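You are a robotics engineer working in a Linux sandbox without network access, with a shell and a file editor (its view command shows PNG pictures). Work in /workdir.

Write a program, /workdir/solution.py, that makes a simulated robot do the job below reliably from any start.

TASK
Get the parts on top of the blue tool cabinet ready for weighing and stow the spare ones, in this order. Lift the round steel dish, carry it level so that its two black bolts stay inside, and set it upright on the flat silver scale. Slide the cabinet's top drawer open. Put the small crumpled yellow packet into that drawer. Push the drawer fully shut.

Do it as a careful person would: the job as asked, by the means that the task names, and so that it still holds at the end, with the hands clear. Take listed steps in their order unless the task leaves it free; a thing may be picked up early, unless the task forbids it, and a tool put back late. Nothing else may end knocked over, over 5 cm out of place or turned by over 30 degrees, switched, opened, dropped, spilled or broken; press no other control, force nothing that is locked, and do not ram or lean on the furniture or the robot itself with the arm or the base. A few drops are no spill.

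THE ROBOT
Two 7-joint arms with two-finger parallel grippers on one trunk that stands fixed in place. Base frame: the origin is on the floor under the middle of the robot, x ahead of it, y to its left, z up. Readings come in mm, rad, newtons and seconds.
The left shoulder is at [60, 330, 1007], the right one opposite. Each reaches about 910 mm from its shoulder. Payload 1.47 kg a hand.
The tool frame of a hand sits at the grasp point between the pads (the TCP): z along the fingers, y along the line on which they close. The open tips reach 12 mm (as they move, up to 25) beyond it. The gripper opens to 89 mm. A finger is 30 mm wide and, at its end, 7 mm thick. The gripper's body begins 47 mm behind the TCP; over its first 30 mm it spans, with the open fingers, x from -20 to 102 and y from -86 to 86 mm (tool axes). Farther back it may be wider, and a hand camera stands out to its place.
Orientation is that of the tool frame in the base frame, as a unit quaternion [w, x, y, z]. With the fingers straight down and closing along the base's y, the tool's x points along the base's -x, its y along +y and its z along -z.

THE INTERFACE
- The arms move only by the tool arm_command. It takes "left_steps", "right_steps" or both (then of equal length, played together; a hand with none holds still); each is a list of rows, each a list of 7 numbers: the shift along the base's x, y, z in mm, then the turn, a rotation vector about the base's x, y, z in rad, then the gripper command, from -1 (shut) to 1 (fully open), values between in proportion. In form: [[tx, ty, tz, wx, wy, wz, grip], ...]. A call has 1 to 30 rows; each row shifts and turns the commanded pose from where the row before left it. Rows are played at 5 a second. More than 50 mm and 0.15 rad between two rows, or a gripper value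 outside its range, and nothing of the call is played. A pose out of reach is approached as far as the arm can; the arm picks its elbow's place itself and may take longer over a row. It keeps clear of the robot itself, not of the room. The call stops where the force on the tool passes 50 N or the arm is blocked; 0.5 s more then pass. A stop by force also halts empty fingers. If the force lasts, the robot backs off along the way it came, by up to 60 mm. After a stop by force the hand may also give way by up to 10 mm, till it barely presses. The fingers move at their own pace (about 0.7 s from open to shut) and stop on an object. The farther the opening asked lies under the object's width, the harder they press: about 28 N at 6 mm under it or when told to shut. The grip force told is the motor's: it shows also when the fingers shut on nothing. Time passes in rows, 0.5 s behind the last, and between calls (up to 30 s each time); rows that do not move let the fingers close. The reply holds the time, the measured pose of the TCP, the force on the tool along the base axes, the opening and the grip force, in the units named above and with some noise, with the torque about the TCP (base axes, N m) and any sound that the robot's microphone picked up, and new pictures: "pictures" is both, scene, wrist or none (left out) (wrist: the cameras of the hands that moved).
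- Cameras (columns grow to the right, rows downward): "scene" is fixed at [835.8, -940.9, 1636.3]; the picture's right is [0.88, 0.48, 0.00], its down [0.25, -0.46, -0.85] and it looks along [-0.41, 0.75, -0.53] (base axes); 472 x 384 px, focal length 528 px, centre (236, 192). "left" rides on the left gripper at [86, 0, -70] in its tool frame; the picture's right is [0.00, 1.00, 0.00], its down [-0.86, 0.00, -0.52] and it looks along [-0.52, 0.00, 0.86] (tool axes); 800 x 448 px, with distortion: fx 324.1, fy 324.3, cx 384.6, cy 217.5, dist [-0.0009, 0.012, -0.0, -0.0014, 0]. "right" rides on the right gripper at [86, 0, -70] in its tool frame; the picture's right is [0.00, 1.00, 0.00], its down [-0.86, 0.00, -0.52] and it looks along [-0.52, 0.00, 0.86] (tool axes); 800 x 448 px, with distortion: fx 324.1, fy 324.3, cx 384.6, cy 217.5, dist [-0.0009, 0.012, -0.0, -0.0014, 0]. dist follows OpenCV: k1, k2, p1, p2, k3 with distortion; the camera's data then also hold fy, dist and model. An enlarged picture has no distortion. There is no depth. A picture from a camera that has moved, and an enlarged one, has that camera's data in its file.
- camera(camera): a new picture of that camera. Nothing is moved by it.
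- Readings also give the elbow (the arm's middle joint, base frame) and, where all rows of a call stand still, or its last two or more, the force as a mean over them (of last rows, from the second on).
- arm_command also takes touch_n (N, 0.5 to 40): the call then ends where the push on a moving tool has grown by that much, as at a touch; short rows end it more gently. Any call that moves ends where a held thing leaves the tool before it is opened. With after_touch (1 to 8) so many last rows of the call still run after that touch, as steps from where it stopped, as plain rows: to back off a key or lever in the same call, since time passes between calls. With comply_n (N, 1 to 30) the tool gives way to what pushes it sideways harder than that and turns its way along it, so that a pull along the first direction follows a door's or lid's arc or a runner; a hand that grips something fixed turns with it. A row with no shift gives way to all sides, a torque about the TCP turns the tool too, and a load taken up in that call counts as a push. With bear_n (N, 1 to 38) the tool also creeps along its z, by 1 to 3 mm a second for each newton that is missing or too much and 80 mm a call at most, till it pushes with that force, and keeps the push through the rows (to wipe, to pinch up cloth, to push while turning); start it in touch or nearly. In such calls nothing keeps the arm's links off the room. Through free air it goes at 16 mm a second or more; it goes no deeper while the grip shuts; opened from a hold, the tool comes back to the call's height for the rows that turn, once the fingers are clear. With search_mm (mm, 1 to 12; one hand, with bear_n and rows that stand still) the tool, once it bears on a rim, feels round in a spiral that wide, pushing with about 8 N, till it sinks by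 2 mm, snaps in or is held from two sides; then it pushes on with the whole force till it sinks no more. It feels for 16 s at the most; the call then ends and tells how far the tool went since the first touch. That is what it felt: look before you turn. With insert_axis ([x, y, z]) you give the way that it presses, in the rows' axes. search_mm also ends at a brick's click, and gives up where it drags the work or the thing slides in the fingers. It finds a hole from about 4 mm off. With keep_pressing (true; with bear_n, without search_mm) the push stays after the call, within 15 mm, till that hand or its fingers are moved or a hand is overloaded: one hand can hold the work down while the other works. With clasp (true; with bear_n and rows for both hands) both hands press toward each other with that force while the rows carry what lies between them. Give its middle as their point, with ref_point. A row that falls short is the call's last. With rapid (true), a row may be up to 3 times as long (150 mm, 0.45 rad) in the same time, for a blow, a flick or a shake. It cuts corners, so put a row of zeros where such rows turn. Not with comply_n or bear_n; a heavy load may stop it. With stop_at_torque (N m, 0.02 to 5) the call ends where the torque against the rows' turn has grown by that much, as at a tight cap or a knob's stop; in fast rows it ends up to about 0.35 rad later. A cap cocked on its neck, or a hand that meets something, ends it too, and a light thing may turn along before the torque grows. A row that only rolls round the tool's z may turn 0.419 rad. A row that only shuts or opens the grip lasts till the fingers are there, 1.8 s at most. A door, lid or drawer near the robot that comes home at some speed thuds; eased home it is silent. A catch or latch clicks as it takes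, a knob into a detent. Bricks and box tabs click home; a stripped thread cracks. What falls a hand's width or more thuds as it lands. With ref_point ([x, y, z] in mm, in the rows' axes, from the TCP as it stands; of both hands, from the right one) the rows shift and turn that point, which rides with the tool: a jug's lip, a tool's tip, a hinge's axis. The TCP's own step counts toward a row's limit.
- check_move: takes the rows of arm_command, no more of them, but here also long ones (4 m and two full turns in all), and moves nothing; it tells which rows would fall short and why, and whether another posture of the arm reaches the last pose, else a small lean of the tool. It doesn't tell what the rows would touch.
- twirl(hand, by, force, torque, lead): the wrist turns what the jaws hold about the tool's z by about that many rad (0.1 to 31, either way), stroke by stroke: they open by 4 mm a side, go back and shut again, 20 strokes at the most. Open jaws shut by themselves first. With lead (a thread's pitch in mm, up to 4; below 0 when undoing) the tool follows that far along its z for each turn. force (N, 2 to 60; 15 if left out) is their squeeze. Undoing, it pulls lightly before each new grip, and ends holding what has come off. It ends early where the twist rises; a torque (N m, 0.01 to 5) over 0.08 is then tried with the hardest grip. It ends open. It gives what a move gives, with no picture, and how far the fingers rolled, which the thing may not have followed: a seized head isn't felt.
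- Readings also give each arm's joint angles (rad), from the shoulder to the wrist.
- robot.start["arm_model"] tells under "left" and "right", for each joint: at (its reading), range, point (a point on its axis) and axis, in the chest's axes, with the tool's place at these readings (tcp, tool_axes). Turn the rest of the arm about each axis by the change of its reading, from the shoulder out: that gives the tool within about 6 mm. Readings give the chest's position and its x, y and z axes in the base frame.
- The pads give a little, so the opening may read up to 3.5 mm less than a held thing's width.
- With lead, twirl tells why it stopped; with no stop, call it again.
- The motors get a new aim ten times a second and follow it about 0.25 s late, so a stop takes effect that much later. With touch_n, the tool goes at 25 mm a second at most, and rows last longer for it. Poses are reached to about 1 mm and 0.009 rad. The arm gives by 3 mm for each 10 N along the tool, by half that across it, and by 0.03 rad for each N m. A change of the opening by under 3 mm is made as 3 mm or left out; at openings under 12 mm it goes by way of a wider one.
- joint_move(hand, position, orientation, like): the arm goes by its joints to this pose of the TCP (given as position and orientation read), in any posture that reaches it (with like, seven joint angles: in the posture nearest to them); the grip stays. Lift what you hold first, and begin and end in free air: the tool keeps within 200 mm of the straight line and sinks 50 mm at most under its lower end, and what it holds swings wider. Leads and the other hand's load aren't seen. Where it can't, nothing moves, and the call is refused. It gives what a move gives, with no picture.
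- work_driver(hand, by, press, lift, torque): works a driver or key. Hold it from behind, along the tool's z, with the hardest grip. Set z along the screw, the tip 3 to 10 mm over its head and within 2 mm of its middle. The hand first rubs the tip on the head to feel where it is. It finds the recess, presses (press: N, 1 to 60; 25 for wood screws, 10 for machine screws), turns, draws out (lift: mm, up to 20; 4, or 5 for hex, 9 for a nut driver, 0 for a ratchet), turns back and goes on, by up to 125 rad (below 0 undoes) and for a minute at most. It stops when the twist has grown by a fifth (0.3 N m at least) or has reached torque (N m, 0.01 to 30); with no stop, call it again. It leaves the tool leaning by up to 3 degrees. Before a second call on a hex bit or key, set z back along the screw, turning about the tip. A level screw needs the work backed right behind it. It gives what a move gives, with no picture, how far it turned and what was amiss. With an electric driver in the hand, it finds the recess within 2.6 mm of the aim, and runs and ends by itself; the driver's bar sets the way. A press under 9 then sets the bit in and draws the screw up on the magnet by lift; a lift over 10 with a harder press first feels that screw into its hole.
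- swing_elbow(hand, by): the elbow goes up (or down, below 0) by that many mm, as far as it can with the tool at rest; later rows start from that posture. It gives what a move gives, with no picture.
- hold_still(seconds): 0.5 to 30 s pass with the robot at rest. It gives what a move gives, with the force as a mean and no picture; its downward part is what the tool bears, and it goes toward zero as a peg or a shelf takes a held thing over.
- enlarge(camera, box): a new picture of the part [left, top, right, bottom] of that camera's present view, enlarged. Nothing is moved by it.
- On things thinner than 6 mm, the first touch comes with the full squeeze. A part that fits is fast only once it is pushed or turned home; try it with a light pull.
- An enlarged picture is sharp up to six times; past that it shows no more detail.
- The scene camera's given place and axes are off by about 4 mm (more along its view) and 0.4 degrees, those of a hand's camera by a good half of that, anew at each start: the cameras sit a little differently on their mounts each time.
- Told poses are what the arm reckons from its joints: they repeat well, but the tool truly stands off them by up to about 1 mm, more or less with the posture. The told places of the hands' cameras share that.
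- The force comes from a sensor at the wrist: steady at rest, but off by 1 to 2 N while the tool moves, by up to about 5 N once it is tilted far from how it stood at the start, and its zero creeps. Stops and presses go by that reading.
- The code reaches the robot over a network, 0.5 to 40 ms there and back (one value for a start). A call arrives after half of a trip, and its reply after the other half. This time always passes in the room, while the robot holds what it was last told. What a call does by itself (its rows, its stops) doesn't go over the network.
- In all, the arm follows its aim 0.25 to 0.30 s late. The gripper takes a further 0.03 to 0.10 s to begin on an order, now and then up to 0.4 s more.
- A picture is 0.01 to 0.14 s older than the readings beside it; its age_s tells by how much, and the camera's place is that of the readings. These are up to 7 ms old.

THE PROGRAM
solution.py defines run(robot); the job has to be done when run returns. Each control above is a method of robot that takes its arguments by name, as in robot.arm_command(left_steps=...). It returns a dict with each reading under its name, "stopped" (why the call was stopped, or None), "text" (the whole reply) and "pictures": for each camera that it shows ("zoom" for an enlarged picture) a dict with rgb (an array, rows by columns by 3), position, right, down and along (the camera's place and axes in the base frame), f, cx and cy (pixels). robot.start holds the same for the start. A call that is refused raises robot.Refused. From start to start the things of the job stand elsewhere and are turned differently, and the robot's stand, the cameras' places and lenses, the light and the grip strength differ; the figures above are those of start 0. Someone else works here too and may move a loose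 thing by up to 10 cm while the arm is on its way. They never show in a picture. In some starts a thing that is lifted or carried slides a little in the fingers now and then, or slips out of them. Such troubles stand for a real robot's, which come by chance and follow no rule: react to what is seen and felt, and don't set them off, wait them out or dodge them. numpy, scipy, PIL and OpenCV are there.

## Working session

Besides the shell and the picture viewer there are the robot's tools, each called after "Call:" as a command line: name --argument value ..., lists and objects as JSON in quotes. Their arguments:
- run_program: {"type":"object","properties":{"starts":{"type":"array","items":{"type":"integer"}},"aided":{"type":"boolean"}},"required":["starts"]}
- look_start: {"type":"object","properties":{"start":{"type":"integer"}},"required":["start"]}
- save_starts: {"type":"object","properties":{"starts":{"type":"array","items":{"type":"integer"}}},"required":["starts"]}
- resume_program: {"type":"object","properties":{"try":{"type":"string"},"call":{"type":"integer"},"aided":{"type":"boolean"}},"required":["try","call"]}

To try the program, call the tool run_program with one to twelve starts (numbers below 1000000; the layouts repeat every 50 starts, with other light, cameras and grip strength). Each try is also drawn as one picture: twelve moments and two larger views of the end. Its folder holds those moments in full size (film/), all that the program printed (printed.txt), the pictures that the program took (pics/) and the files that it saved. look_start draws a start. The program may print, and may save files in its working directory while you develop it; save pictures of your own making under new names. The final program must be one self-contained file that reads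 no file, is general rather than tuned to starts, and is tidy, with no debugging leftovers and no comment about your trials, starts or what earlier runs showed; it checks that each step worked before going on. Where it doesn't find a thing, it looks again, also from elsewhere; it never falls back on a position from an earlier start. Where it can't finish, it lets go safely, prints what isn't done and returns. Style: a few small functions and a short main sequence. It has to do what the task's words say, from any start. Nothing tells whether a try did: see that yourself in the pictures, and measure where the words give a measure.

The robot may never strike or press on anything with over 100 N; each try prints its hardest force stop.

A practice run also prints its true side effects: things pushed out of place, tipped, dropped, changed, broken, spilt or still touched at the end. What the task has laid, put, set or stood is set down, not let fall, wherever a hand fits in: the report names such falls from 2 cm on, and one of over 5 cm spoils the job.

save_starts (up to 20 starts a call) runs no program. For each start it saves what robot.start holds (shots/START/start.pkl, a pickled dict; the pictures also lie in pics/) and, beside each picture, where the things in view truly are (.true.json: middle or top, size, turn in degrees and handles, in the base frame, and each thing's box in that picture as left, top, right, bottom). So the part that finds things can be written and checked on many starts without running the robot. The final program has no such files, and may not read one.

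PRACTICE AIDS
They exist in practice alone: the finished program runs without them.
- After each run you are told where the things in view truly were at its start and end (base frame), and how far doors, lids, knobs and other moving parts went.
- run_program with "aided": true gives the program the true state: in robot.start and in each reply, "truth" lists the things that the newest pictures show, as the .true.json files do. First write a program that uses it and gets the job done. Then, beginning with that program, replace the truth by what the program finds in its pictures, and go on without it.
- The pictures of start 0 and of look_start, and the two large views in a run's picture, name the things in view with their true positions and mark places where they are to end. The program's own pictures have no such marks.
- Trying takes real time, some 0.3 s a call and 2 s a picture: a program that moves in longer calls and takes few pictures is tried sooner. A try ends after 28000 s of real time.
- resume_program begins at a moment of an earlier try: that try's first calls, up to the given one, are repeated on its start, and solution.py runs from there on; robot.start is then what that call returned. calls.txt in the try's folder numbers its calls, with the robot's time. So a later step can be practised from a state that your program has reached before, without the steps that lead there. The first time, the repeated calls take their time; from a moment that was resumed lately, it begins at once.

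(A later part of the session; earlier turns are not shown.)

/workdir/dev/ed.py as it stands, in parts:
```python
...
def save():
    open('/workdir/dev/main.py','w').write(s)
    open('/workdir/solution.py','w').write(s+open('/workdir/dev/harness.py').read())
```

```bash
cd /workdir/dev; wc main.py; cat main.py | sed -n 1,420p
```

```text
  800  4641 37637 main.py
"""Set the steel dish on the scale, then stow the yellow packet in the cabinet's top drawer.

Lengths are in mm and angles in degrees. Places on the cabinet are given as (u, v): u runs from
the face of the shut drawer's pull into the cabinet, v from its middle to the left.
"""
from collections import namedtuple
from contextlib import suppress
from itertools import islice, product

import cv2
import numpy as np
from scipy.spatial.transform import Rotation

# The things. An outline is a rounded box: (half length, half width, corner radius).
MAT, MAT_U, MAT_Z, RIM_Z = (222, 332, 0), 265, 960, 972
SCALE, SCALE_Z, PAN_U, BUTTON = (110, 85, 18), 978, -18, (86, 55)
DISH, DISH_HEIGHT, DISH_FLOOR, DISH_FOOT, DISH_FLARE = (60, 60, 60), 34, 11, 35, 19.5
DISH_SKIM, DISH_LIFT, DISH_HOVER, BOLT_AREA = 12, 25, 20, 440
PACKET_RADIUS, PACKET_HALF_HEIGHT, PACKET_OPENING = 23, 19, 72
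PULL_Z, PULL_DEPTH = 916, 33
DRAWER, DRAWER_WALL, DRAWER_FLOOR_Z, DRAWER_TOP_Z = (225, 290, 0), 21, 852, 933
PINCHED_TRAVEL, WIDE_OPEN, WALL_U = 165, 300, 545

# The robot.
FULL_OPENING, TIP, HALF_FINGER = 89, 25, 15
WRIST_BEHIND, WRIST_ASIDE, WRIST_REACH, COLUMN_CLEARANCE = 247, 76, (230, 642), 76
VIEWPOINTS = ((0, 50), (0, 31), (150, 45), (-150, 45), (150, 20), (-150, 20))
UP, STILL, LEVEL = np.array([0.0, 0.0, 1.0]), np.zeros(3), Rotation.identity()

Dish = namedtuple("Dish", "foot lean")
Tray = namedtuple("Tray", "place outline top wall floor")


class Mishap(Exception):
    """A step did not go as planned."""


# ---------------------------------------------------------------- geometry

class Place:
    """A spot and a heading on the floor plan."""

    def __init__(self, spot, yaw=0.0):
        c, s = np.cos(np.radians(yaw)), np.sin(np.radians(yaw))
        self.origin, self.yaw = np.array([spot[0], spot[1], 0.0]), yaw
        self.ahead, self.left = np.array([c, s, 0.0]), np.array([-s, c, 0.0])

    def point(self, u, v, z):
        u, v, z = (np.asarray(a, float)[..., None] for a in (u, v, z))
        return self.origin + u * self.ahead + v * self.left + z * UP

    def local(self, points):
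        return (points - self.origin) @ self.ahead, (points - self.origin) @ self.left

    def outside(self, outline, points):
        """Signed distance of points from an outline that lies here."""
        u, v = self.local(points)
        a, b = np.abs(u) - outline[0] + outline[2], np.abs(v) - outline[1] + outline[2]
        return np.hypot(np.maximum(a, 0), np.maximum(b, 0)) + np.minimum(np.maximum(a, b), 0) - outline[2]

    def grid(self, half, step, z):
        ticks = np.arange(-int(half / step), int(half / step) + 1) * step
        return self.point(ticks[:, None], ticks[None, :], z)


def gap(a, b):
    """Level distance between two points."""
    return np.hypot(a[0] - b[0], a[1] - b[1])


def bearing(a, b):
    return np.degrees(np.arctan2(b[1] - a[1], b[0] - a[0]))


def aim(yaw, pitch=0, spin=0, roll=0):
    """Fingers down with the camera toward yaw; spun about them, then leant to the left and ahead."""
    yaw, pitch, spin, roll, flip = np.radians(np.broadcast_arrays(yaw, pitch, spin, roll, 180))
    lean = Rotation.from_euler("ZYX", np.stack([yaw, -pitch, roll], -1))
    return lean * Rotation.from_euler("ZX", np.stack([spin, flip], -1))


def surface(trays, points, margin):
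    """Height of what lies under the points, with all things widened by the margin."""
    height = np.zeros(points.shape[:-1])
    for tray in trays:
        distance = tray.place.outside(tray.outline, points)
        level = np.where(distance < -tray.wall - margin, tray.floor, tray.top)
        height = np.maximum(height, np.where(distance < margin, level, 0))
    return height


def gripper_points(opening):
    """Corners of the fingers, links, body, camera and wrist in the tool frame."""
    pad = opening / 2
    corners = [(x, y, z) for x in (-16, 0, 16) for y in (pad, pad + 7) for z in (TIP, 5, -14)]
    corners += [(x, y, z) for x in (-9, 9) for y, z in ((pad + 13, 17), (pad + 18, -20), (pad + 48, -45))]
    corners += [(x, y, -47) for x in (-22, 28) for y in (0, 25, 51)]
    corners += [(-57, 17, -80), (-57, 17, -118), (95, 12, -64), (108, 12, -82)]
    corners += [(x, y, z) for x in (-42, 42) for y in (0, 42) for z in (-150, -200, -250)]
    return np.vstack([corners, np.multiply(corners, (1, -1, 1))])


def rise_needed(trays, position, rotation, opening):
    """By how much the gripper has to be raised to come in along its fingers without a touch."""
    corners = gripper_points(opening)
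    points = position[..., None, :] + rotation.apply(np.vstack([corners - back * UP for back in (0, 20, 40, 60)]))
    return max(0.0, (surface(trays, points, 5) + 3 - points[..., 2]).max())


# ---------------------------------------------------------------- seeing

def project(picture, points):
    """Pixels at which the points appear; far off the picture for those out of view."""
    rays = points - picture["position"]
    depth = np.maximum(rays @ picture["along"], 1e-3)
    x, y = (np.clip(rays @ picture[axis] / depth, -2, 2) for axis in ("right", "down"))
    k1, k2, p1, p2, k3 = picture.get("dist", np.zeros(5))
    r = x * x + y * y
    gain = 1 + r * (k1 + r * (k2 + r * k3))
    column = picture["f"] * (x * gain + 2 * p1 * x * y + p2 * (r + 2 * x * x))
    row = picture.get("fy", picture["f"]) * (y * gain + p1 * (r + 2 * y * y) + 2 * p2 * x * y)
    return np.stack([picture["cx"] + column, picture["cy"] + row], -1).astype(np.float32) - 0.5


def sample(picture, points):
    """Colours at an even grid of points; NaN outside the picture."""
    spacing = np.linalg.norm(points[0, 1] - points[0, 0])
    pixel = np.linalg.norm(points.mean((0, 1)) - picture["position"]) / picture["f"]
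    image = cv2.GaussianBlur(picture["rgb"].astype(np.float32), (0, 0), max(0.5, 0.5 * spacing / pixel))
    return cv2.remap(image, project(picture, points), None, cv2.INTER_LINEAR, borderValue=(np.nan,) * 3)


def edge_field(picture, points):
    """Direction of rising brightness as complex numbers, of length near 1 at a clear edge."""
    along, across = np.gradient(np.log(sample(picture, points)[..., 2] + 15))
    slope = np.nan_to_num(along + 1j * across)
    return slope / np.hypot(np.abs(slope), 0.06)


def find_outline(pictures, outline, z, inside, guess, spread, swing, steps):
    """Fit a level outline that is "dark", "bright" or "either" inside, from coarse to fine.

    Returns its place and the share of it that the pictures' edges bear out.
    """
    size = np.hypot(*outline[:2])
    power, sign = {"dark": (1, 1), "bright": (1, -1), "either": (2, 1)}[inside]
    for step in steps:
        spots = Place(guess.origin).grid(spread, step, 0)
        patch = Place((0, 0)).grid(size + 3 * step, step, 0)
        area = Place(guess.origin).grid((len(spots) // 2 + len(patch) // 2 + 0.5) * step, step, z)
        field = np.mean([edge_field(picture, area) ** power for picture in pictures], 0)
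        turn, fits = np.degrees(step / size), []
        for yaw in guess.yaw + turn * np.arange(-int(swing / turn), int(swing / turn) + 1):
            distance = Place((0, 0), yaw).outside(outline, patch)
            along, across = np.gradient(distance, step)
            weight = np.exp(-(distance / step) ** 2)
            model = sign * (along + 1j * across) ** power * weight / weight.sum()
            pair = (np.dstack([a.real, a.imag]).astype(np.float32) for a in (field, model))
            _, score, _, (column, row) = cv2.minMaxLoc(cv2.matchTemplate(*pair, cv2.TM_CCORR))
            fits.append((score, Place(spots[row, column], yaw)))
        score, guess = max(fits, key=lambda fit: fit[0])
        spread, swing = 3 * step, min(swing, 3 * turn)
    return guess, score


def find_mat(pictures, guess, spread, swing, steps):
    """The cabinet's place, from the dark mat inside the rim of its top."""
    middle = Place(guess.point(MAT_U, 0, 0), guess.yaw)
    mat, score = find_outline(pictures, MAT, MAT_Z, "dark", middle, spread, swing, steps)
    return Place(mat.point(-MAT_U, 0, 0), mat.yaw), score


def find_scale(picture, guess, spread, swing):
    """The scale's place, or None."""
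    scale, score = find_outline([picture], SCALE, SCALE_Z, "bright", guess, spread, swing, (4, 1.5))
    return scale if score > 0.4 else None


def button_ahead(picture, scale):
    """The scale's place, heading toward the end with the dark button."""
    ends = [Place(scale.origin, scale.yaw + turn) for turn in (0, 180)]
    shades = [sample(picture, Place(end.point(*BUTTON, 0)).grid(10, 2, SCALE_Z)).mean() for end in ends]
    return ends[int(shades[1] < 0.8 * shades[0])]


def seen_from(dish, picture):
    """The picture with its camera's place and axes in the dish's own frame."""
    axes = {axis: dish.lean.inv().apply(picture[axis]) for axis in ("right", "down", "along")}
    return {**picture, **axes, "position": dish.lean.inv().apply(picture["position"] - dish.foot)}


def find_dish(picture, guesses, spread, steps):
    """The guess at the dish that fits its rim best once shifted sideways, or None."""
    fits = [(*find_outline([seen_from(guess, picture)], DISH, DISH_HEIGHT, "either", Place((0, 0)), spread, 0, steps),
             guess) for guess in guesses]
    rim, score, (foot, lean) = max(fits, key=lambda fit: fit[1])
    return Dish(foot + lean.apply(rim.origin) * (1, 1, 0), lean) if score > 0.3 else None


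def dish_seats(scale, near):
    """How a dish can rest near a point: flat on the mat or the scale, or leaning on the scale's edge."""
    distance, *beside = scale.outside(SCALE, near + np.eye(4, 3, -1))
    edge = np.cross(UP, beside - distance)
    seats = [(MAT_Z, 0)] * int(distance > 35) + [(SCALE_Z, 0)] * int(distance < 20)
    if -15 < distance < 62:
        seats += [(MAT_Z + DISH_FOOT * np.sin(tilt), tilt) for tilt in np.radians(range(6, 37, 3))]
    return [Dish(np.append(near[:2], z), Rotation.from_rotvec(tilt * edge)) for z, tilt in seats]


def find_bolts(picture, dish):
    """Points of the dish's own frame, 1 mm apart, at which something black lies on its floor."""
    points = Place((0, 0)).grid(46, 1, DISH_FLOOR + 6)
    shade = sample(seen_from(dish, picture), points).mean(-1)
    floor = np.hypot(points[..., 0], points[..., 1]) < 46
    return points[floor & (shade < 0.4 * np.nanpercentile(shade[floor], 70))]


def yellow_blob(picture, points):
    """Middle and area of the largest yellow patch on a grid of points."""
    red, green, blue = np.moveaxis(sample(picture, points), -1, 0)
    yellow = (green > 0.76 * red) & (red > 0.76 * green) & (blue < 0.45 * green) & (green > 30)
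    _, labels = cv2.connectedComponents(yellow.astype(np.uint8))
    counts = np.bincount(labels.ravel(), minlength=2)[1:]
    if not counts.any():
        return None, 0
    spacing = np.linalg.norm(points[0, 1] - points[0, 0])
    return points[labels == 1 + counts.argmax()].mean(0), counts.max() * spacing ** 2


def find_packet(picture, near, spread, trays):
    """The middle of the packet, where the line of sight to it first meets a surface, or None."""
    seen, area = yellow_blob(picture, Place(near).grid(spread, 2, near[2]))
    if area < 0.3 * np.pi * PACKET_RADIUS ** 2:
        return None
    ray = seen - picture["position"]
    heights = np.arange(SCALE_Z + DISH_HEIGHT, DRAWER_FLOOR_Z - 1, -1.0) + PACKET_HALF_HEIGHT
    points = seen + np.outer(heights - seen[2], ray / ray[2])
    floors = [tray._replace(top=tray.floor) for tray in trays]
    resting = heights - PACKET_HALF_HEIGHT <= surface(floors, points, 0)
    return points[resting.argmax()] if resting.any() else None


def find_drawer(picture, cabinet):
    """How far the top drawer stands out, from where blue paint begins behind its pull, or None."""
    u = np.arange(-380.0, 80.0)
    strip = cabinet.point(u[:, None], np.arange(-120.0, 121.0), PULL_Z + 12)
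    red, _, blue = np.moveaxis(np.log(sample(picture, strip) + 10), -1, 0)
    painted = (blue - red > np.nanmedian(blue - red) + 0.3).mean(1) > 0.3
    band = np.convolve(painted, np.ones(6), "valid") == 6
    return PULL_DEPTH + 2 - u[band.argmax()] if band.any() else None


def find_tools(picture, cabinet, travel):
    """Points at which something bright lies on the floor of the open drawer."""
    u, v = np.arange(PULL_DEPTH + DRAWER_WALL - travel, 0, 4), np.arange(-DRAWER[1], DRAWER[1], 4)
    points = cabinet.point(u[:, None], v, DRAWER_FLOOR_Z + 5)
    shade = sample(picture, points).mean(-1)
    return points[shade > 2 * np.nanmedian(shade) + 10]


# ---------------------------------------------------------------- moving

class Arm:
    def __init__(self, robot, hand):
        self.robot, self.hand, self.side = robot, hand, 1 if hand == "left" else -1
        self.shoulder = np.add(robot.start["chest position"], robot.start["arm_model"][hand]["point"][0])
        self.grip, self.parked = 1.0, False
        self.read(robot.start)

    def read(self, reply):
        self.position = np.array(reply[self.hand + "_position"])
        self.rotation = Rotation.from_quat(np.roll(reply[self.hand + "_orientation"], -1))
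        self.width = reply[self.hand + "_gripper_width"]
        self.stopped = reply["stopped"]

    def look(self):
        return self.robot.camera(camera=self.hand)["pictures"][self.hand]

    def reaches(self, position, rotation):
        """Whether the wrist is neither too near the shoulder nor too far from it in this pose."""
        x, y, z = rotation.inv().apply(position - self.shoulder)
        return WRIST_REACH[0] < np.hypot(z - WRIST_BEHIND, np.hypot(x, y) - WRIST_ASIDE) < WRIST_REACH[1]

    def legs(self, poses):
        """The shifts and turns that lead from here through the poses."""
        path = [(self.position, self.rotation), *poses]
        return [(b[0] - a[0], (b[1] * a[1].inv()).as_rotvec()) for a, b in zip(path, path[1:])]

    def row(self, shift, turn):
        return [float(value) for value in (*shift, *turn, self.grip)]

    def can_follow(self, poses):
        """Whether the arm can go straight from pose to pose without meeting the robot."""
        rows = [self.row(*leg) for leg in self.legs(poses)]
        return "fall short" not in self.robot.check_move(**{self.hand + "_steps": rows})["text"]

    def play(self, legs, speed=200, touch=None):
        """Shift and turn evenly along the legs, at most until the push has grown by touch newtons."""
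        rows = []
        for shift, turn in legs:
            count = int(max(np.linalg.norm(shift) / (speed / 5), np.linalg.norm(turn) / 0.12)) + 1
            rows += [self.row(shift / count, turn / count)] * count
        rows += [self.row(STILL, STILL)] * (speed > 100)
        guard = {"touch_n": touch} if touch else {}
        for first in range(0, len(rows), 30):
            self.read(self.robot.arm_command(**{self.hand + "_steps": rows[first:first + 30]}, **guard))
            if self.stopped:
                return

    def shift(self, shift, speed=200, touch=None):
        self.play([(shift, STILL)], speed, touch)

    def follow(self, poses, speed=200, touch=None):
        """Move straight from pose to pose, and make sure of having got to the last one."""
        self.play(self.legs(poses), speed, touch)
        (shift, turn), = self.legs(poses[-1:])
        if np.linalg.norm(shift) > 6 or np.linalg.norm(turn) > 0.08:
            raise Mishap(f"the {self.hand} hand did not arrive ({self.stopped or 'out of reach'})")

    def go(self, position, rotation=None, speed=200, touch=None):
        self.follow([(position, self.rotation if rotation is None else rotation)], speed, touch)

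    def open_to(self, width):
        self.grip = 2 * width / FULL_OPENING - 1
        self.shift(STILL, speed=100)

    def back_off(self, distance):
        self.shift(-distance * self.rotation.apply(UP), speed=100)

    def swing_to(self, position, rotation):
        """Go through free air to a pose, if possible in a posture with every joint far from its limits."""
        like = [float(-self.side * np.radians(bearing(self.shoulder, position))), -0.3, 0, 1.5, 0, 1.5, 0]
        self.parked = False
        try:
            self.read(self.robot.joint_move(hand=self.hand, position=position.tolist(), like=like,
                                            orientation=np.roll(rotation.as_quat(), 1).tolist()))
        except self.robot.Refused:
            print("joint_move refused")
            self.play(self.legs([(position, rotation)]))
        if self.stopped:
            raise Mishap(f"the {self.hand} arm was stopped ({self.stopped})")

    def rise(self):
        """Lift the hand clear of all that is on the cabinet, drawing it in where the arm is stretched."""
        if self.position[2] < 1120:
            toward = Place(self.position, bearing(self.position, self.shoulder))
            spots = toward.point(np.arange(0, 201, 20), 0, 1140)
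            self.shift(spots[np.argmax([self.reaches(spot, self.rotation) for spot in spots])] - self.position)

    def park(self):
        if not self.parked:
            self.rise()
            outward = Place(self.shoulder, 60 * self.side)
            self.swing_to(outward.point(330, 0, 1220), aim(outward.yaw))
            self.parked = True

    def set_down(self, drop, opening):
        """Lower what is held until it touches, at most by drop, then open and back off."""
        self.shift(-drop * UP, speed=20, touch=2.5)
        self.open_to(opening)
        self.back_off(65)

    def let_go(self):
        """End whatever the hand was doing without dropping or dragging anything."""
        holding = self.grip == -1 and self.width > 2
        upright = self.rotation.apply(UP)[2] < -0.3
        if holding:
            self.set_down(180 if upright else 0, min(self.width + 20, FULL_OPENING))
        elif self.position[2] < 1050:
            self.back_off(45)
        self.rise()


# ---------------------------------------------------------------- the job

class Job:
    """The two arms and what is known of the cabinet and the things on it."""

    def __init__(self, robot):
        self.robot = robot
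        self.arms = [Arm(robot, hand) for hand in ("left", "right")]
        self.cabinet = self.scale = self.dish = self.bolts = self.packet = self.tools = None
        self.drawer, self.view_error = 0.0, STILL

    def nearest(self, point):
        return min(self.arms, key=lambda arm: gap(arm.shoulder, point))

    def use(self, arm):
        """Make this the working arm; the other one keeps out of its way."""
        for other in self.arms:
            if other is not arm:
                other.park()
        self.arm = arm
        arm.rise()
        return arm

    def ready(self, arm):
        """Bring an arm to a raised pose in front of the cabinet, from which all its moves begin."""
        toward = Place(arm.shoulder, bearing(arm.shoulder, self.cabinet.origin))
        self.use(arm).swing_to(toward.point(380, 0, 1200), aim(toward.yaw, 15))
        return arm

    def view(self, v=0, pitch=50):
        """A picture from high above the cabinet's front."""
        arm = self.use(self.nearest(self.cabinet.origin))
        arm.swing_to(self.cabinet.point(-50, v, 1300), aim(self.cabinet.yaw, pitch))
        if arm.grip < 1:
            arm.open_to(FULL_OPENING)
        picture = arm.look()
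        return {**picture, "position": picture["position"] - self.view_error}

    def scene(self):
        return self.robot.camera(camera="scene")["pictures"]["scene"]

    def trays(self, with_dish=True):
        """The top, the drawer, the scale and the dish, each as a floor inside a wall."""
        top = Place(self.cabinet.point(MAT_U, 0, 0), self.cabinet.yaw)
        drawer = Place(self.cabinet.point(PULL_DEPTH + DRAWER[0] - self.drawer, 0, 0), self.cabinet.yaw)
        trays = [Tray(top, (MAT[0] + 9, MAT[1] + 8, 0), RIM_Z, 8, MAT_Z),
```

```bash
cd /workdir/dev; sed -n 420,800p main.py; cat harness.py; cat sm.py; cat lg.sh; cat ed.py
```

```text
        trays = [Tray(top, (MAT[0] + 9, MAT[1] + 8, 0), RIM_Z, 8, MAT_Z),
                 Tray(drawer, DRAWER, DRAWER_TOP_Z, DRAWER_WALL, DRAWER_FLOOR_Z),
                 Tray(Place(self.cabinet.point(WALL_U + 100, 0, 0), self.cabinet.yaw), (100, 900, 0), 2000, 0, 2000),
                 Tray(self.scale, SCALE, SCALE_Z, 0, SCALE_Z)]
        if with_dish:
            foot = self.dish.foot
            trays.append(Tray(Place(foot), DISH, foot[2] + DISH_HEIGHT, 12, foot[2] + DISH_FLOOR))
        return trays

    def pan(self):
        return self.scale.point(PAN_U, 0, SCALE_Z)

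    def drawer_room(self):
        """How far the drawer may come out before its pull nears an arm's column."""
        return min(WIDE_OPEN, *(-self.cabinet.local(arm.shoulder)[0] - COLUMN_CLEARANCE for arm in self.arms))

    def drawer_lane(self, arm):
        """The v at which this arm, pointing down, works easily along the drawer's whole travel."""
        v = self.cabinet.local(arm.shoulder)[1]
        return float(np.clip(v - np.sign(v) * 340, -170, 170))


def find_cabinet(job):
    """Place the cabinet roughly by all cameras, then closely from above."""
    pictures = list(job.robot.start["pictures"].values())
    for _ in range(3):
        job.cabinet, _ = find_mat(pictures, Place((380, 0)), 700, 75, (10,))
        picture = job.view()
        job.cabinet, score = find_mat([picture], job.cabinet, 150, 10, (5, 1.5))
        if score > 0.4:
            return
        pictures = [picture, job.scene()]
    raise Mishap("the cabinet was not found")


def survey(job):
    """Find the scale, and the dish with its bolts; look from elsewhere if need be."""
    middle = Place(job.cabinet.point(MAT_U, 0, 0), job.cabinet.yaw)
    for viewpoint in VIEWPOINTS:
        picture = job.view(*viewpoint)
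        scale = find_scale(picture, middle, 320, 90)
        dish = find_dish(picture, [Dish(middle.point(0, 0, (MAT_Z + SCALE_Z) / 2), LEVEL)], 320, (4, 2))
        for spread in (20, 6):
            dish = scale and dish and find_dish(picture, dish_seats(scale, dish.foot), spread, (1.5,))
        if dish is not None:
            job.scale, job.dish, job.bolts = button_ahead(picture, scale), dish, find_bolts(picture, dish)
            return picture
    raise Mishap("the scale or the dish is not to be seen")


def locate_packet(job):
    """Find the packet on the cabinet or in its drawer; look from elsewhere if need be."""
    for viewpoint in VIEWPOINTS:
        picture = survey(job) if viewpoint is VIEWPOINTS[0] else job.view(*viewpoint)
        job.packet = find_packet(picture, job.cabinet.point(100, 0, MAT_Z), 430, job.trays())
        if job.packet is not None:
            return job.packet
    raise Mishap("the packet is not to be seen")


def measure_drawer(job):
    for v in (0, 100, -100):
        picture = job.view(v, 31)
        travel = find_drawer(picture, job.cabinet)
        if travel is not None:
            job.drawer = travel
            if travel > 100:
                job.tools = find_tools(picture, job.cabinet, travel)
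            return travel
    raise Mishap("the drawer's front is not to be seen")


def rim_grips(job):
    """Ways to pinch the dish's wall along its flare, most upright first: (arm, TCP, rotation) in the dish's frame."""
    foot, lean = job.dish
    arms = sorted(job.arms, key=lambda arm: gap(arm.shoulder, foot) + gap(arm.shoulder, job.pan()))
    for roll, arm, turn in product((0, 20, 35, 50), arms, (0, -20, -40, -60, -80, 20)):
        inward = Place((0, 0), bearing(arm.shoulder, foot) + turn)
        rotation = aim(inward.yaw, DISH_FLARE, 90, roll)
        beyond = (10 - HALF_FINGER * np.sin(np.radians(roll))) / np.cos(np.radians(roll))
        offset = inward.point(-53.3, 0, DISH_FLOOR + 13.5) - (TIP - beyond) * rotation.apply(UP)
        u, v = inward.local(job.bolts)
        if (np.count_nonzero((u < -28) & (np.abs(v) < 19)) < 15
                and rise_needed(job.trays(with_dish=False), foot + lean.apply(offset), lean * rotation, 24) < 3
                and arm.reaches(foot + lean.apply(offset) + 35 * UP, lean * rotation)
                and arm.reaches(job.pan() + offset + 35 * UP, rotation)):
            yield arm, offset, rotation


def plan_weighing(job):
    """The first of those grips with which the arm can follow the whole way to the pan."""
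    foot, lean = job.dish
    for arm, offset, rotation in islice(rim_grips(job), 12):
        way = [(foot + lean.apply(offset - back * rotation.apply(UP)), lean * rotation) for back in (60, 0)]
        if job.ready(arm).can_follow(way + [(job.pan() + offset + DISH_HOVER * UP, rotation)]):
            return arm, offset, rotation
    raise Mishap("no hand can carry the dish to the scale")


def sight_dish(arm, expected, leeway, complaint):
    """Where the hand's camera sees the dish's foot, which has to be within the leeway of where it is expected."""
    guesses = [expected._replace(foot=expected.foot + z * UP) for z in range(-10, 11)]
    seen = find_dish(arm.look(), guesses, 20, (1,))
    if seen is None or (np.abs(seen.foot - expected.foot) > leeway).any():
        raise Mishap(complaint)
    return seen.foot


def pinch_dish(job, arm, offset, rotation):
    """Take the dish's wall between the fingers, after a close look at it."""
    foot, lean = job.dish
    offset, rotation = lean.apply(offset), lean * rotation
    arm.open_to(24)
    arm.go(foot + offset - 60 * rotation.apply(UP), rotation)
    foot[:2] = sight_dish(arm, job.dish, 15, "the dish is no longer where it was")[:2]
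    arm.go(foot + offset - 35 * rotation.apply(UP), rotation)
    arm.go(foot + offset, rotation, speed=25, touch=4)
    arm.open_to(0)
    if not 2 < arm.width < 12:
        raise Mishap("the fingers missed the dish's wall")


def carry_dish(job, arm, offset, rotation):
    """Keep the dish low, where it cannot tip far, as far as the scale's edge; then lift it over the pan."""
    line = np.linspace(job.dish.foot, np.append(job.pan()[:2], job.dish.foot[2]), 200)
    distances, sag = job.scale.outside(SCALE, line), 0
    if distances[0] > 55:
        hold = sight_dish(arm, job.dish, 12, "the dish is not held as planned") - arm.position
        for spot in (line[0], line[np.argmax(distances < 64)]):
            arm.go(spot + offset + DISH_SKIM * UP, rotation, speed=100)
            expected = Dish(arm.position + hold, LEVEL)
            sag = max(0, (expected.foot - sight_dish(arm, expected, 6, "the dish slid in the fingers"))[2])
    way = (line[np.argmax(distances < 46)] + DISH_LIFT * UP, job.pan() + DISH_HOVER * UP)
    arm.follow([(spot + offset + sag * UP, rotation) for spot in way], speed=100)


def follow_scale(job, before):
    """Whether the scale has been moved since the fixed camera saw it there; if so, note its new place."""
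    picture = job.scene()
    now = find_scale(picture, before, 4, 0) or find_scale(picture, before, 110, 30)
    moved = now is not None and gap(now.origin, before.origin) > 20
    if moved:
        job.scale = Place(job.scale.origin + now.origin - before.origin, job.scale.yaw + now.yaw - before.yaw)
    return moved


def weigh_dish(job):
    """Take the dish to the scale's pan and set it down there."""
    before = find_scale(job.scene(), job.scale, 40, 5)
    arm, offset, rotation = plan_weighing(job)
    pinch_dish(job, arm, offset, rotation)
    carry_dish(job, arm, offset, rotation)
    if before and follow_scale(job, before):
        arm.go(job.pan() + offset + DISH_HOVER * UP, speed=100)
    if arm.width < 2:
        raise Mishap("the dish slipped out")
    arm.set_down(DISH_HOVER + 30, 24)


def dish_is_weighed(job):
    survey(job)
    return gap(job.dish.foot, job.pan()) < 18


def approach_pull(job, arm):
    """Bring the open fingers, level and one above the other, in front of the pull."""
    cabinet = job.cabinet
    between = np.mean([cabinet.local(each.shoulder)[1] for each in job.arms])
    slanted, level = (aim(cabinet.yaw - 15 * arm.side, pitch, -90 * arm.side) for pitch in (45, 90))
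    arm.open_to(45)
    for aside in (40, 0, 80, -40, -80, -120):
        v = np.clip(between - aside * arm.side, -200, 200)
        way_in = [(cabinet.point(-job.drawer - 80, v, 1080), slanted),
                  (cabinet.point(-job.drawer - 65, v, PULL_Z), level)]
        way_out = [(cabinet.point(-min(job.drawer_room(), PINCHED_TRAVEL) - 45, v, z), level) for z in (PULL_Z, 1140)]
        if arm.can_follow(way_in + way_out):
            arm.follow(way_in)
            arm.go(cabinet.point(-job.drawer - 15, v, PULL_Z), speed=100)
            return
    raise Mishap("no hand can reach the drawer's pull")


def pull_drawer(job):
    """Feel for the drawer's front, pinch the pull and draw it out."""
    arm = job.ready(max(job.arms, key=lambda arm: gap(arm.shoulder, job.cabinet.origin)))
    approach_pull(job, arm)
    ahead = job.cabinet.ahead
    arm.shift(40 * ahead, speed=15, touch=4)
    if not arm.stopped:
        raise Mishap("the fingers did not meet the drawer's front")
    felt = job.cabinet.local(arm.position)[0] + TIP - PULL_DEPTH + job.drawer
    print("felt", felt, job.drawer)
    job.cabinet, job.view_error = Place(job.cabinet.point(felt, 0, 0), job.cabinet.yaw), job.view_error - felt * ahead
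    arm.shift(-5 * ahead)
    arm.open_to(0)
    if not 18 < arm.width < 30:
        raise Mishap("the fingers missed the drawer's pull")
    arm.shift(-25 * ahead, speed=20)
    arm.shift(-(min(job.drawer_room(), PINCHED_TRAVEL) - job.drawer - 25) * ahead, speed=60)
    if arm.width < 18:
        raise Mishap("the fingers slid off the drawer's pull")
    arm.open_to(45)
    arm.shift(-45 * ahead)
    arm.shift((1140 - PULL_Z) * UP)


def widen_drawer(job):
    """Hook the shut fingers behind the drawer's front from above and draw it on."""
    cabinet, arm = job.cabinet, job.ready(job.nearest(job.cabinet.origin))
    v, hooked = job.drawer_lane(arm), PULL_DEPTH + DRAWER_WALL + HALF_FINGER
    arm.open_to(0)
    arm.go(cabinet.point(hooked + 15 - job.drawer, v, 970), aim(cabinet.yaw))
    arm.go(cabinet.point(hooked + 15 - job.drawer, v, DRAWER_TOP_Z), touch=4)
    arm.go(cabinet.point(hooked - job.drawer_room(), v, DRAWER_TOP_Z), touch=20)
    arm.shift(15 * cabinet.ahead)


def open_drawer(job):
    if job.drawer < 120:
        job.drawer = job.drawer if job.drawer > 8 else 0.0
        pull_drawer(job)
    else:
        widen_drawer(job)


def drawer_is_open(job):
    return measure_drawer(job) > job.drawer_room() - 20


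def attitudes(arm, point):
    """The ways in which an arm can point its hand at a spot, and how awkward each of them is."""
    turn, pitch, spin = np.array(list(product(range(-40, 41, 20), (0, 15, 30, 45, 55, 65), range(-75, 76, 15)))).T
    rotations = aim(bearing(arm.shoulder, point) + turn, pitch, spin)
    easy = np.abs(turn + spin) <= 100
    return rotations[easy], (0.1 * pitch + 0.02 * (np.abs(turn) + np.abs(spin)))[easy]


def packet_grips(job, arm):
    """Poses that get the fingers round the packet without touching anything, the deepest and easiest first."""
    trays, grips = job.trays(), []
    for rotation, awkward in zip(*attitudes(arm, job.packet)):
        position = job.packet - 12 * rotation.apply(UP)
        if all(arm.reaches(position + shift, rotation) for shift in (35 * UP, -70 * rotation.apply(UP))):
            rise = rise_needed(trays, position, rotation, PACKET_OPENING)
            grips.append((rise + awkward, position + rise * UP, rotation))
    return [grip[1:] for grip in sorted(grips, key=lambda grip: grip[0])]


def packet_berth(job, arm, position, rotation):
    """The pose that stands the packet, gripped so, upright on a near and bare spot of the drawer's floor."""
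    trays, berths = job.trays(), []
    for depth, v in product((36, 48, 62, 80, 105, 135), range(-210, 211, 35)):
        spot = job.cabinet.point(PULL_DEPTH + DRAWER_WALL + depth - job.drawer, v, DRAWER_FLOOR_Z + PACKET_HALF_HEIGHT)
        turns = attitudes(arm, spot)[0] * rotation.inv()
        tilt, swing = np.degrees([np.arccos(turns.apply(UP)[:, 2].clip(-1, 1)), turns.magnitude()])
        cluttered = (np.hypot(*(job.tools - spot)[:, :2].T) < 28).any()
        costs = gap(spot, job.packet) + 500 * cluttered + swing + 0.4 * tilt ** 2
        berths += [(costs[i], spot, turns, i) for i in np.flatnonzero((tilt < 42) & (swing < 120))]
    for _, spot, turns, i in sorted(berths, key=lambda berth: berth[0]):
        berth, lowering = spot + turns[i].apply(position - job.packet), turns[i] * rotation
        if (all(arm.reaches(berth + z * UP, lowering) for z in (0, 70, 140))
                and rise_needed(trays, berth + 3 * UP, lowering, PACKET_OPENING) < 3):
            return berth, lowering
    raise Mishap("there is no room for the packet in the drawer")


def low_route(job, arm, start, rotation, goal):
    """Waypoints on which the gripped packet passes low over the top, round the dish, to above the goal."""
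    cabinet, trays, routes = job.cabinet, job.trays(), []
    hang, (depth, _) = start[2] - job.packet[2] + PACKET_HALF_HEIGHT, cabinet.local(start)
    for share, v in product((1, 0.8, 0.6), range(-260, 261, 20)):
        path = [start, *(cabinet.point(u, v, start[2]) for u in (share * depth, 0))]
        points = np.vstack([np.linspace(a, b, 20) for a, b in zip(path, path[1:])])
        z = max(surface(trays, points, 45).max() + hang + 14, start[2] + rise_needed(trays, points, rotation, 50))
        path = [np.append(point[:2], z) for point in (*path, goal)]
        if all(arm.reaches(point, rotation) for point in path[1:3]):
            routes.append((20 * z + sum(map(gap, path, path[1:])), path))
    if not routes:
        raise Mishap("there is no way from the packet to the drawer")
    return min(routes, key=lambda route: route[0])[1]


def plan_stowing(job, arm):
    """Poses that the arm can follow: over the packet, round it, with it lifted, and on into the drawer."""
    for position, rotation in packet_grips(job, arm)[:30]:
        with suppress(Mishap):
            berth, lowering = packet_berth(job, arm, position, rotation)
            *route, above = low_route(job, arm, position, rotation, berth)
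            way = [(point, rotation) for point in (position - 70 * rotation.apply(UP), position, *route)]
            way += [(above, lowering), (berth + 18 * UP, lowering)]
            if arm.can_follow(way):
                return way
    raise Mishap("no hand can take the packet to the drawer")


def stow_packet(job):
    """Pick the packet up, carry it low to the drawer and set it down there."""
    arm = job.ready(job.nearest(job.packet))
    (over, rotation), (position, _), (lifted, _), *onward = plan_stowing(job, arm)
    arm.open_to(PACKET_OPENING)
    arm.go(over, rotation)
    seen = find_packet(arm.look(), job.packet, 90, job.trays())
    if seen is None or gap(seen, job.packet) > 15:
        raise Mishap("the packet is no longer where it was")
    shift = (seen - job.packet) * (0.7, 0.7, 0)
    arm.go(position + shift - 45 * rotation.apply(UP), rotation)
    arm.go(position + shift, rotation, touch=3)
    arm.open_to(0)
    if not 25 < arm.width < 64:
        raise Mishap("the fingers missed the packet")
    arm.go(lifted + shift, speed=100)
    arm.follow(onward, speed=170)
    if arm.width < 25:
        raise Mishap("the packet slipped out")
    arm.set_down(28, PACKET_OPENING)


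def packet_is_stowed(job):
    return locate_packet(job)[2] < DRAWER_TOP_Z


def shut_drawer(job):
    """Push on the pull with the shut fingertips, leaning in as the cabinet nears, and ease it home."""
    cabinet, arm = job.cabinet, job.ready(job.nearest(job.cabinet.origin))
    v = job.drawer_lane(arm)

    def pushing(travel, height=PULL_Z - 3):
        rotation = aim(cabinet.yaw, np.interp(travel, (30, 330), (35, 0)))
        return cabinet.point(-travel, v, height) - rotation.apply((HALF_FINGER, 0, TIP)), rotation

    arm.open_to(0)
    arm.go(*pushing(job.drawer + 20, 980))
    arm.go(*pushing(job.drawer + 20), touch=4)
    if job.drawer > 30:
        arm.go(*pushing(30), touch=20)
    for push in (25, 40):
        arm.shift(pushing(-push / 2)[0] - arm.position, speed=15, touch=push)
        print("home", cabinet.local(arm.position - pushing(0)[0] + cabinet.origin)[0].round(1))
        if (arm.position - pushing(0)[0]) @ cabinet.ahead > -2.5:
            break
    arm.shift(-30 * cabinet.ahead, speed=100)


def drawer_is_shut(job):
    return measure_drawer(job) < 6


def carry_out(job, step, is_done, tries=8):
    """Do a step until a fresh look shows that it has worked."""
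    for _ in range(tries):
        if is_done(job):
            return
        try:
            step(job)
        except (Mishap, job.robot.Refused) as mishap:
            print(f"Looking again: {mishap}.")
            job.arm.let_go()
    if not is_done(job):
        raise Mishap(f"{tries} tries were not enough")


def run(robot):
    job = Job(robot)
    to_do = [("set the dish on the scale", weigh_dish, dish_is_weighed),
             ("open the drawer", open_drawer, drawer_is_open),
             ("put the packet in the drawer", stow_packet, packet_is_stowed),
             ("shut the drawer", shut_drawer, drawer_is_shut),
             ("see that the dish is still on the scale", weigh_dish, dish_is_weighed)]
    try:
        find_cabinet(job)
        while to_do:
            carry_out(job, *to_do[0][1:])
            del to_do[0]
        print("Done." if len(job.bolts) > 1.5 * BOLT_AREA else "Not done: a bolt seems to be missing from the dish.")
    except (Mishap, robot.Refused) as mishap:
        print(f"Not done, as {mishap}: {'; '.join(name for name, *_ in to_do)}.")
        with suppress(robot.Refused):
            job.arm.let_go()
    for arm in job.arms:
        with suppress(Mishap, robot.Refused):
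            arm.park()


# ---- development harness: logs every call
_run = run
import builtins as _b
def _log(*a):
    with open('log.txt', 'a') as f: _b.print(*a, file=f)
def print(*a):
    _log('>>>', *a)
    if not str(a[0]).startswith(('felt', 'home')): _b.print(*a)
class _Proxy:
    def __init__(self, robot):
        self._r = robot; self.start = robot.start; self.Refused = robot.Refused; self.n = 0
    def __getattr__(self, name):
        f = getattr(self._r, name)
        def call(**kw):
            import sys
            r = f(**kw); self.n += 1
            fr = sys._getframe(1); names = []
            while fr and fr.f_code.co_name != 'run':
                names.append(fr.f_code.co_name); fr = fr.f_back
            hand = kw.get('hand') or ('left' if 'left_steps' in kw else 'right' if 'right_steps' in kw else None)
            s = f"#{self.n} {'<'.join([n for n in names if n not in ('play', 'follow', 'shift', 'carry_out')][:3])} "
            if hand and hand + '_position' in r:
                s += f"{hand[0]} t{r['time']} {r[hand+'_position']} F{r[hand+'_contact_force']} M{r[hand+'_moment']} w{r[hand+'_gripper_width']} q{[round(x,1) for x in r[hand+'_joint angles']]}"
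                known = ('time', 'left_', 'right_', 'chest', hand + ' joints allow')
                extra = [l for l in r['text'].split('\n') if not l.startswith(known)]
                if extra: s += ' !! ' + ' | '.join(extra)[:300]
                for l in extra:
                    if not l.startswith(('stops so far', 'heard: click')) and 'as much as was asked' not in l: _b.print(f'#{self.n}', [n for n in names if n not in ('play', 'follow', 'shift', 'carry_out')][:2], l[:150])
            elif name == 'check_move': s += r['text'][:200]
            if name == 'camera' and 'truth' in r:
                s += ' '.join(f"{t['name'][:11]}:{t.get('now', t.get('centre'))}{'/%d' % t['tilt'] if t.get('tilt') else ''}" for t in r['truth'] if t['name'] in ('steel parts dish', 'parts packet', 'bench scale', 'top tool cabinet drawer'))
            _log('  ', s)
            return r
        return call
def _wrap(name):
    f = globals()[name]
    def g(*a, **k):
        r = f(*a, **k)
        def show(x):
            if isinstance(x, Place): return f"Place({x.origin[:2].round(1)},{x.yaw:.2f})"
            if isinstance(x, Dish): return f'{x.foot.round(1)}/{np.degrees(x.lean.magnitude()):.0f}'
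            if isinstance(x, (tuple, list)): return '(' + ', '.join(map(show, x)) + ')'
            if isinstance(x, np.ndarray): return str(x.round(1)) if x.size < 7 else f'n={len(x)}'
            if isinstance(x, Rotation): return 'z' + str(x.apply(UP).round(2)) + ' x' + str(x.apply((1, 0, 0)).round(2))
            if isinstance(x, float): return f'{x:.2f}'
            return str(x)
        _log('     =', name, show(r))
        return r
    globals()[name] = g
for _n in ('find_outline', 'find_mat', 'find_scale', 'find_dish', 'find_bolts', 'find_packet', 'find_drawer', 'packet_berth', 'low_route', 'find_tools'):
    if _n in globals(): _wrap(_n)
def run(robot):
    _run(_Proxy(robot))
import sys,glob,re,numpy as np
for d in sorted(glob.glob('/workdir/runs/'+sys.argv[1]+'*'),key=lambda d:int(d.split('start')[1])):
    t=open(d+'/log.txt').read(); L=t.split('\n')
    g=lambda p:re.findall(p,t)
    w=[re.search(r' w([\d.]+)',l).group(1) for l in L if re.match(r' +#\d+ (open_to<stow_packet|set_down<stow)',l)]
    wd=[re.search(r' w([\d.]+)',l).group(1) for l in L if re.match(r' +#\d+ (open_to<pinch|set_down<weigh)',l)]
    print(d.split('start')[1],'felt',[round(float(x)) for x in g(r'>>> felt (\S+)')],'home',*g(r'>>> home (\S+)'),'drawer',*[x[:-3] for x in g(r'= find_drawer (\S+)')],'| wD',*[x for x in wd if float(x)<20],'| wP',*[x for x in w if float(x)<68],'| bolts',*g(r'find_bolts n=(\d+)')[::2],'| P',*[x.replace(' ','').replace('.0','') for x in g(r'parts packe:(\[[^]]*\]\S*)')[-1:]],'refused'*len(g('refused')))
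#!/bin/bash
# lg.sh run from to
grep -v find_outline runs/$1*/log.txt | sed 's/ M\[[^]]*\]//; s/, /,/g; s/ q\[[^]]*\]//; s/the force on the tool changed by as much as was asked.*/TOUCH/; s/steel parts/D/; s/top tool ca/Dr/; s/parts packe/P/; s/bench scale/S/; s/^ *//; s/shift<//; s/<carry_out//' | awk -v a=${2:-0} -v b=${3:-9999} '/^#/{n=substr($1,2)+0} n>=a&&n<=b' | cut -c1-${4:-200}
s=open('/workdir/dev/main.py').read()
def rep(a,b):
    global s
    assert s.count(a)>=1,a
    s=s.replace(a,b)
def between(a,b,new):
    global s
    i=s.index(a); j=s.index(b,i) if b else len(s)
    s=s[:i]+new+s[j:]
def save():
    open('/workdir/dev/main.py','w').write(s)
    open('/workdir/solution.py','w').write(s+open('/workdir/dev/harness.py').read())
```

```bash
cd /workdir/dev; python3 -c "from ed import *; save()"; tail -3 /workdir/solution.py
```

```text
    if _n in globals(): _wrap(_n)
def run(robot):
    _run(_Proxy(robot))
```

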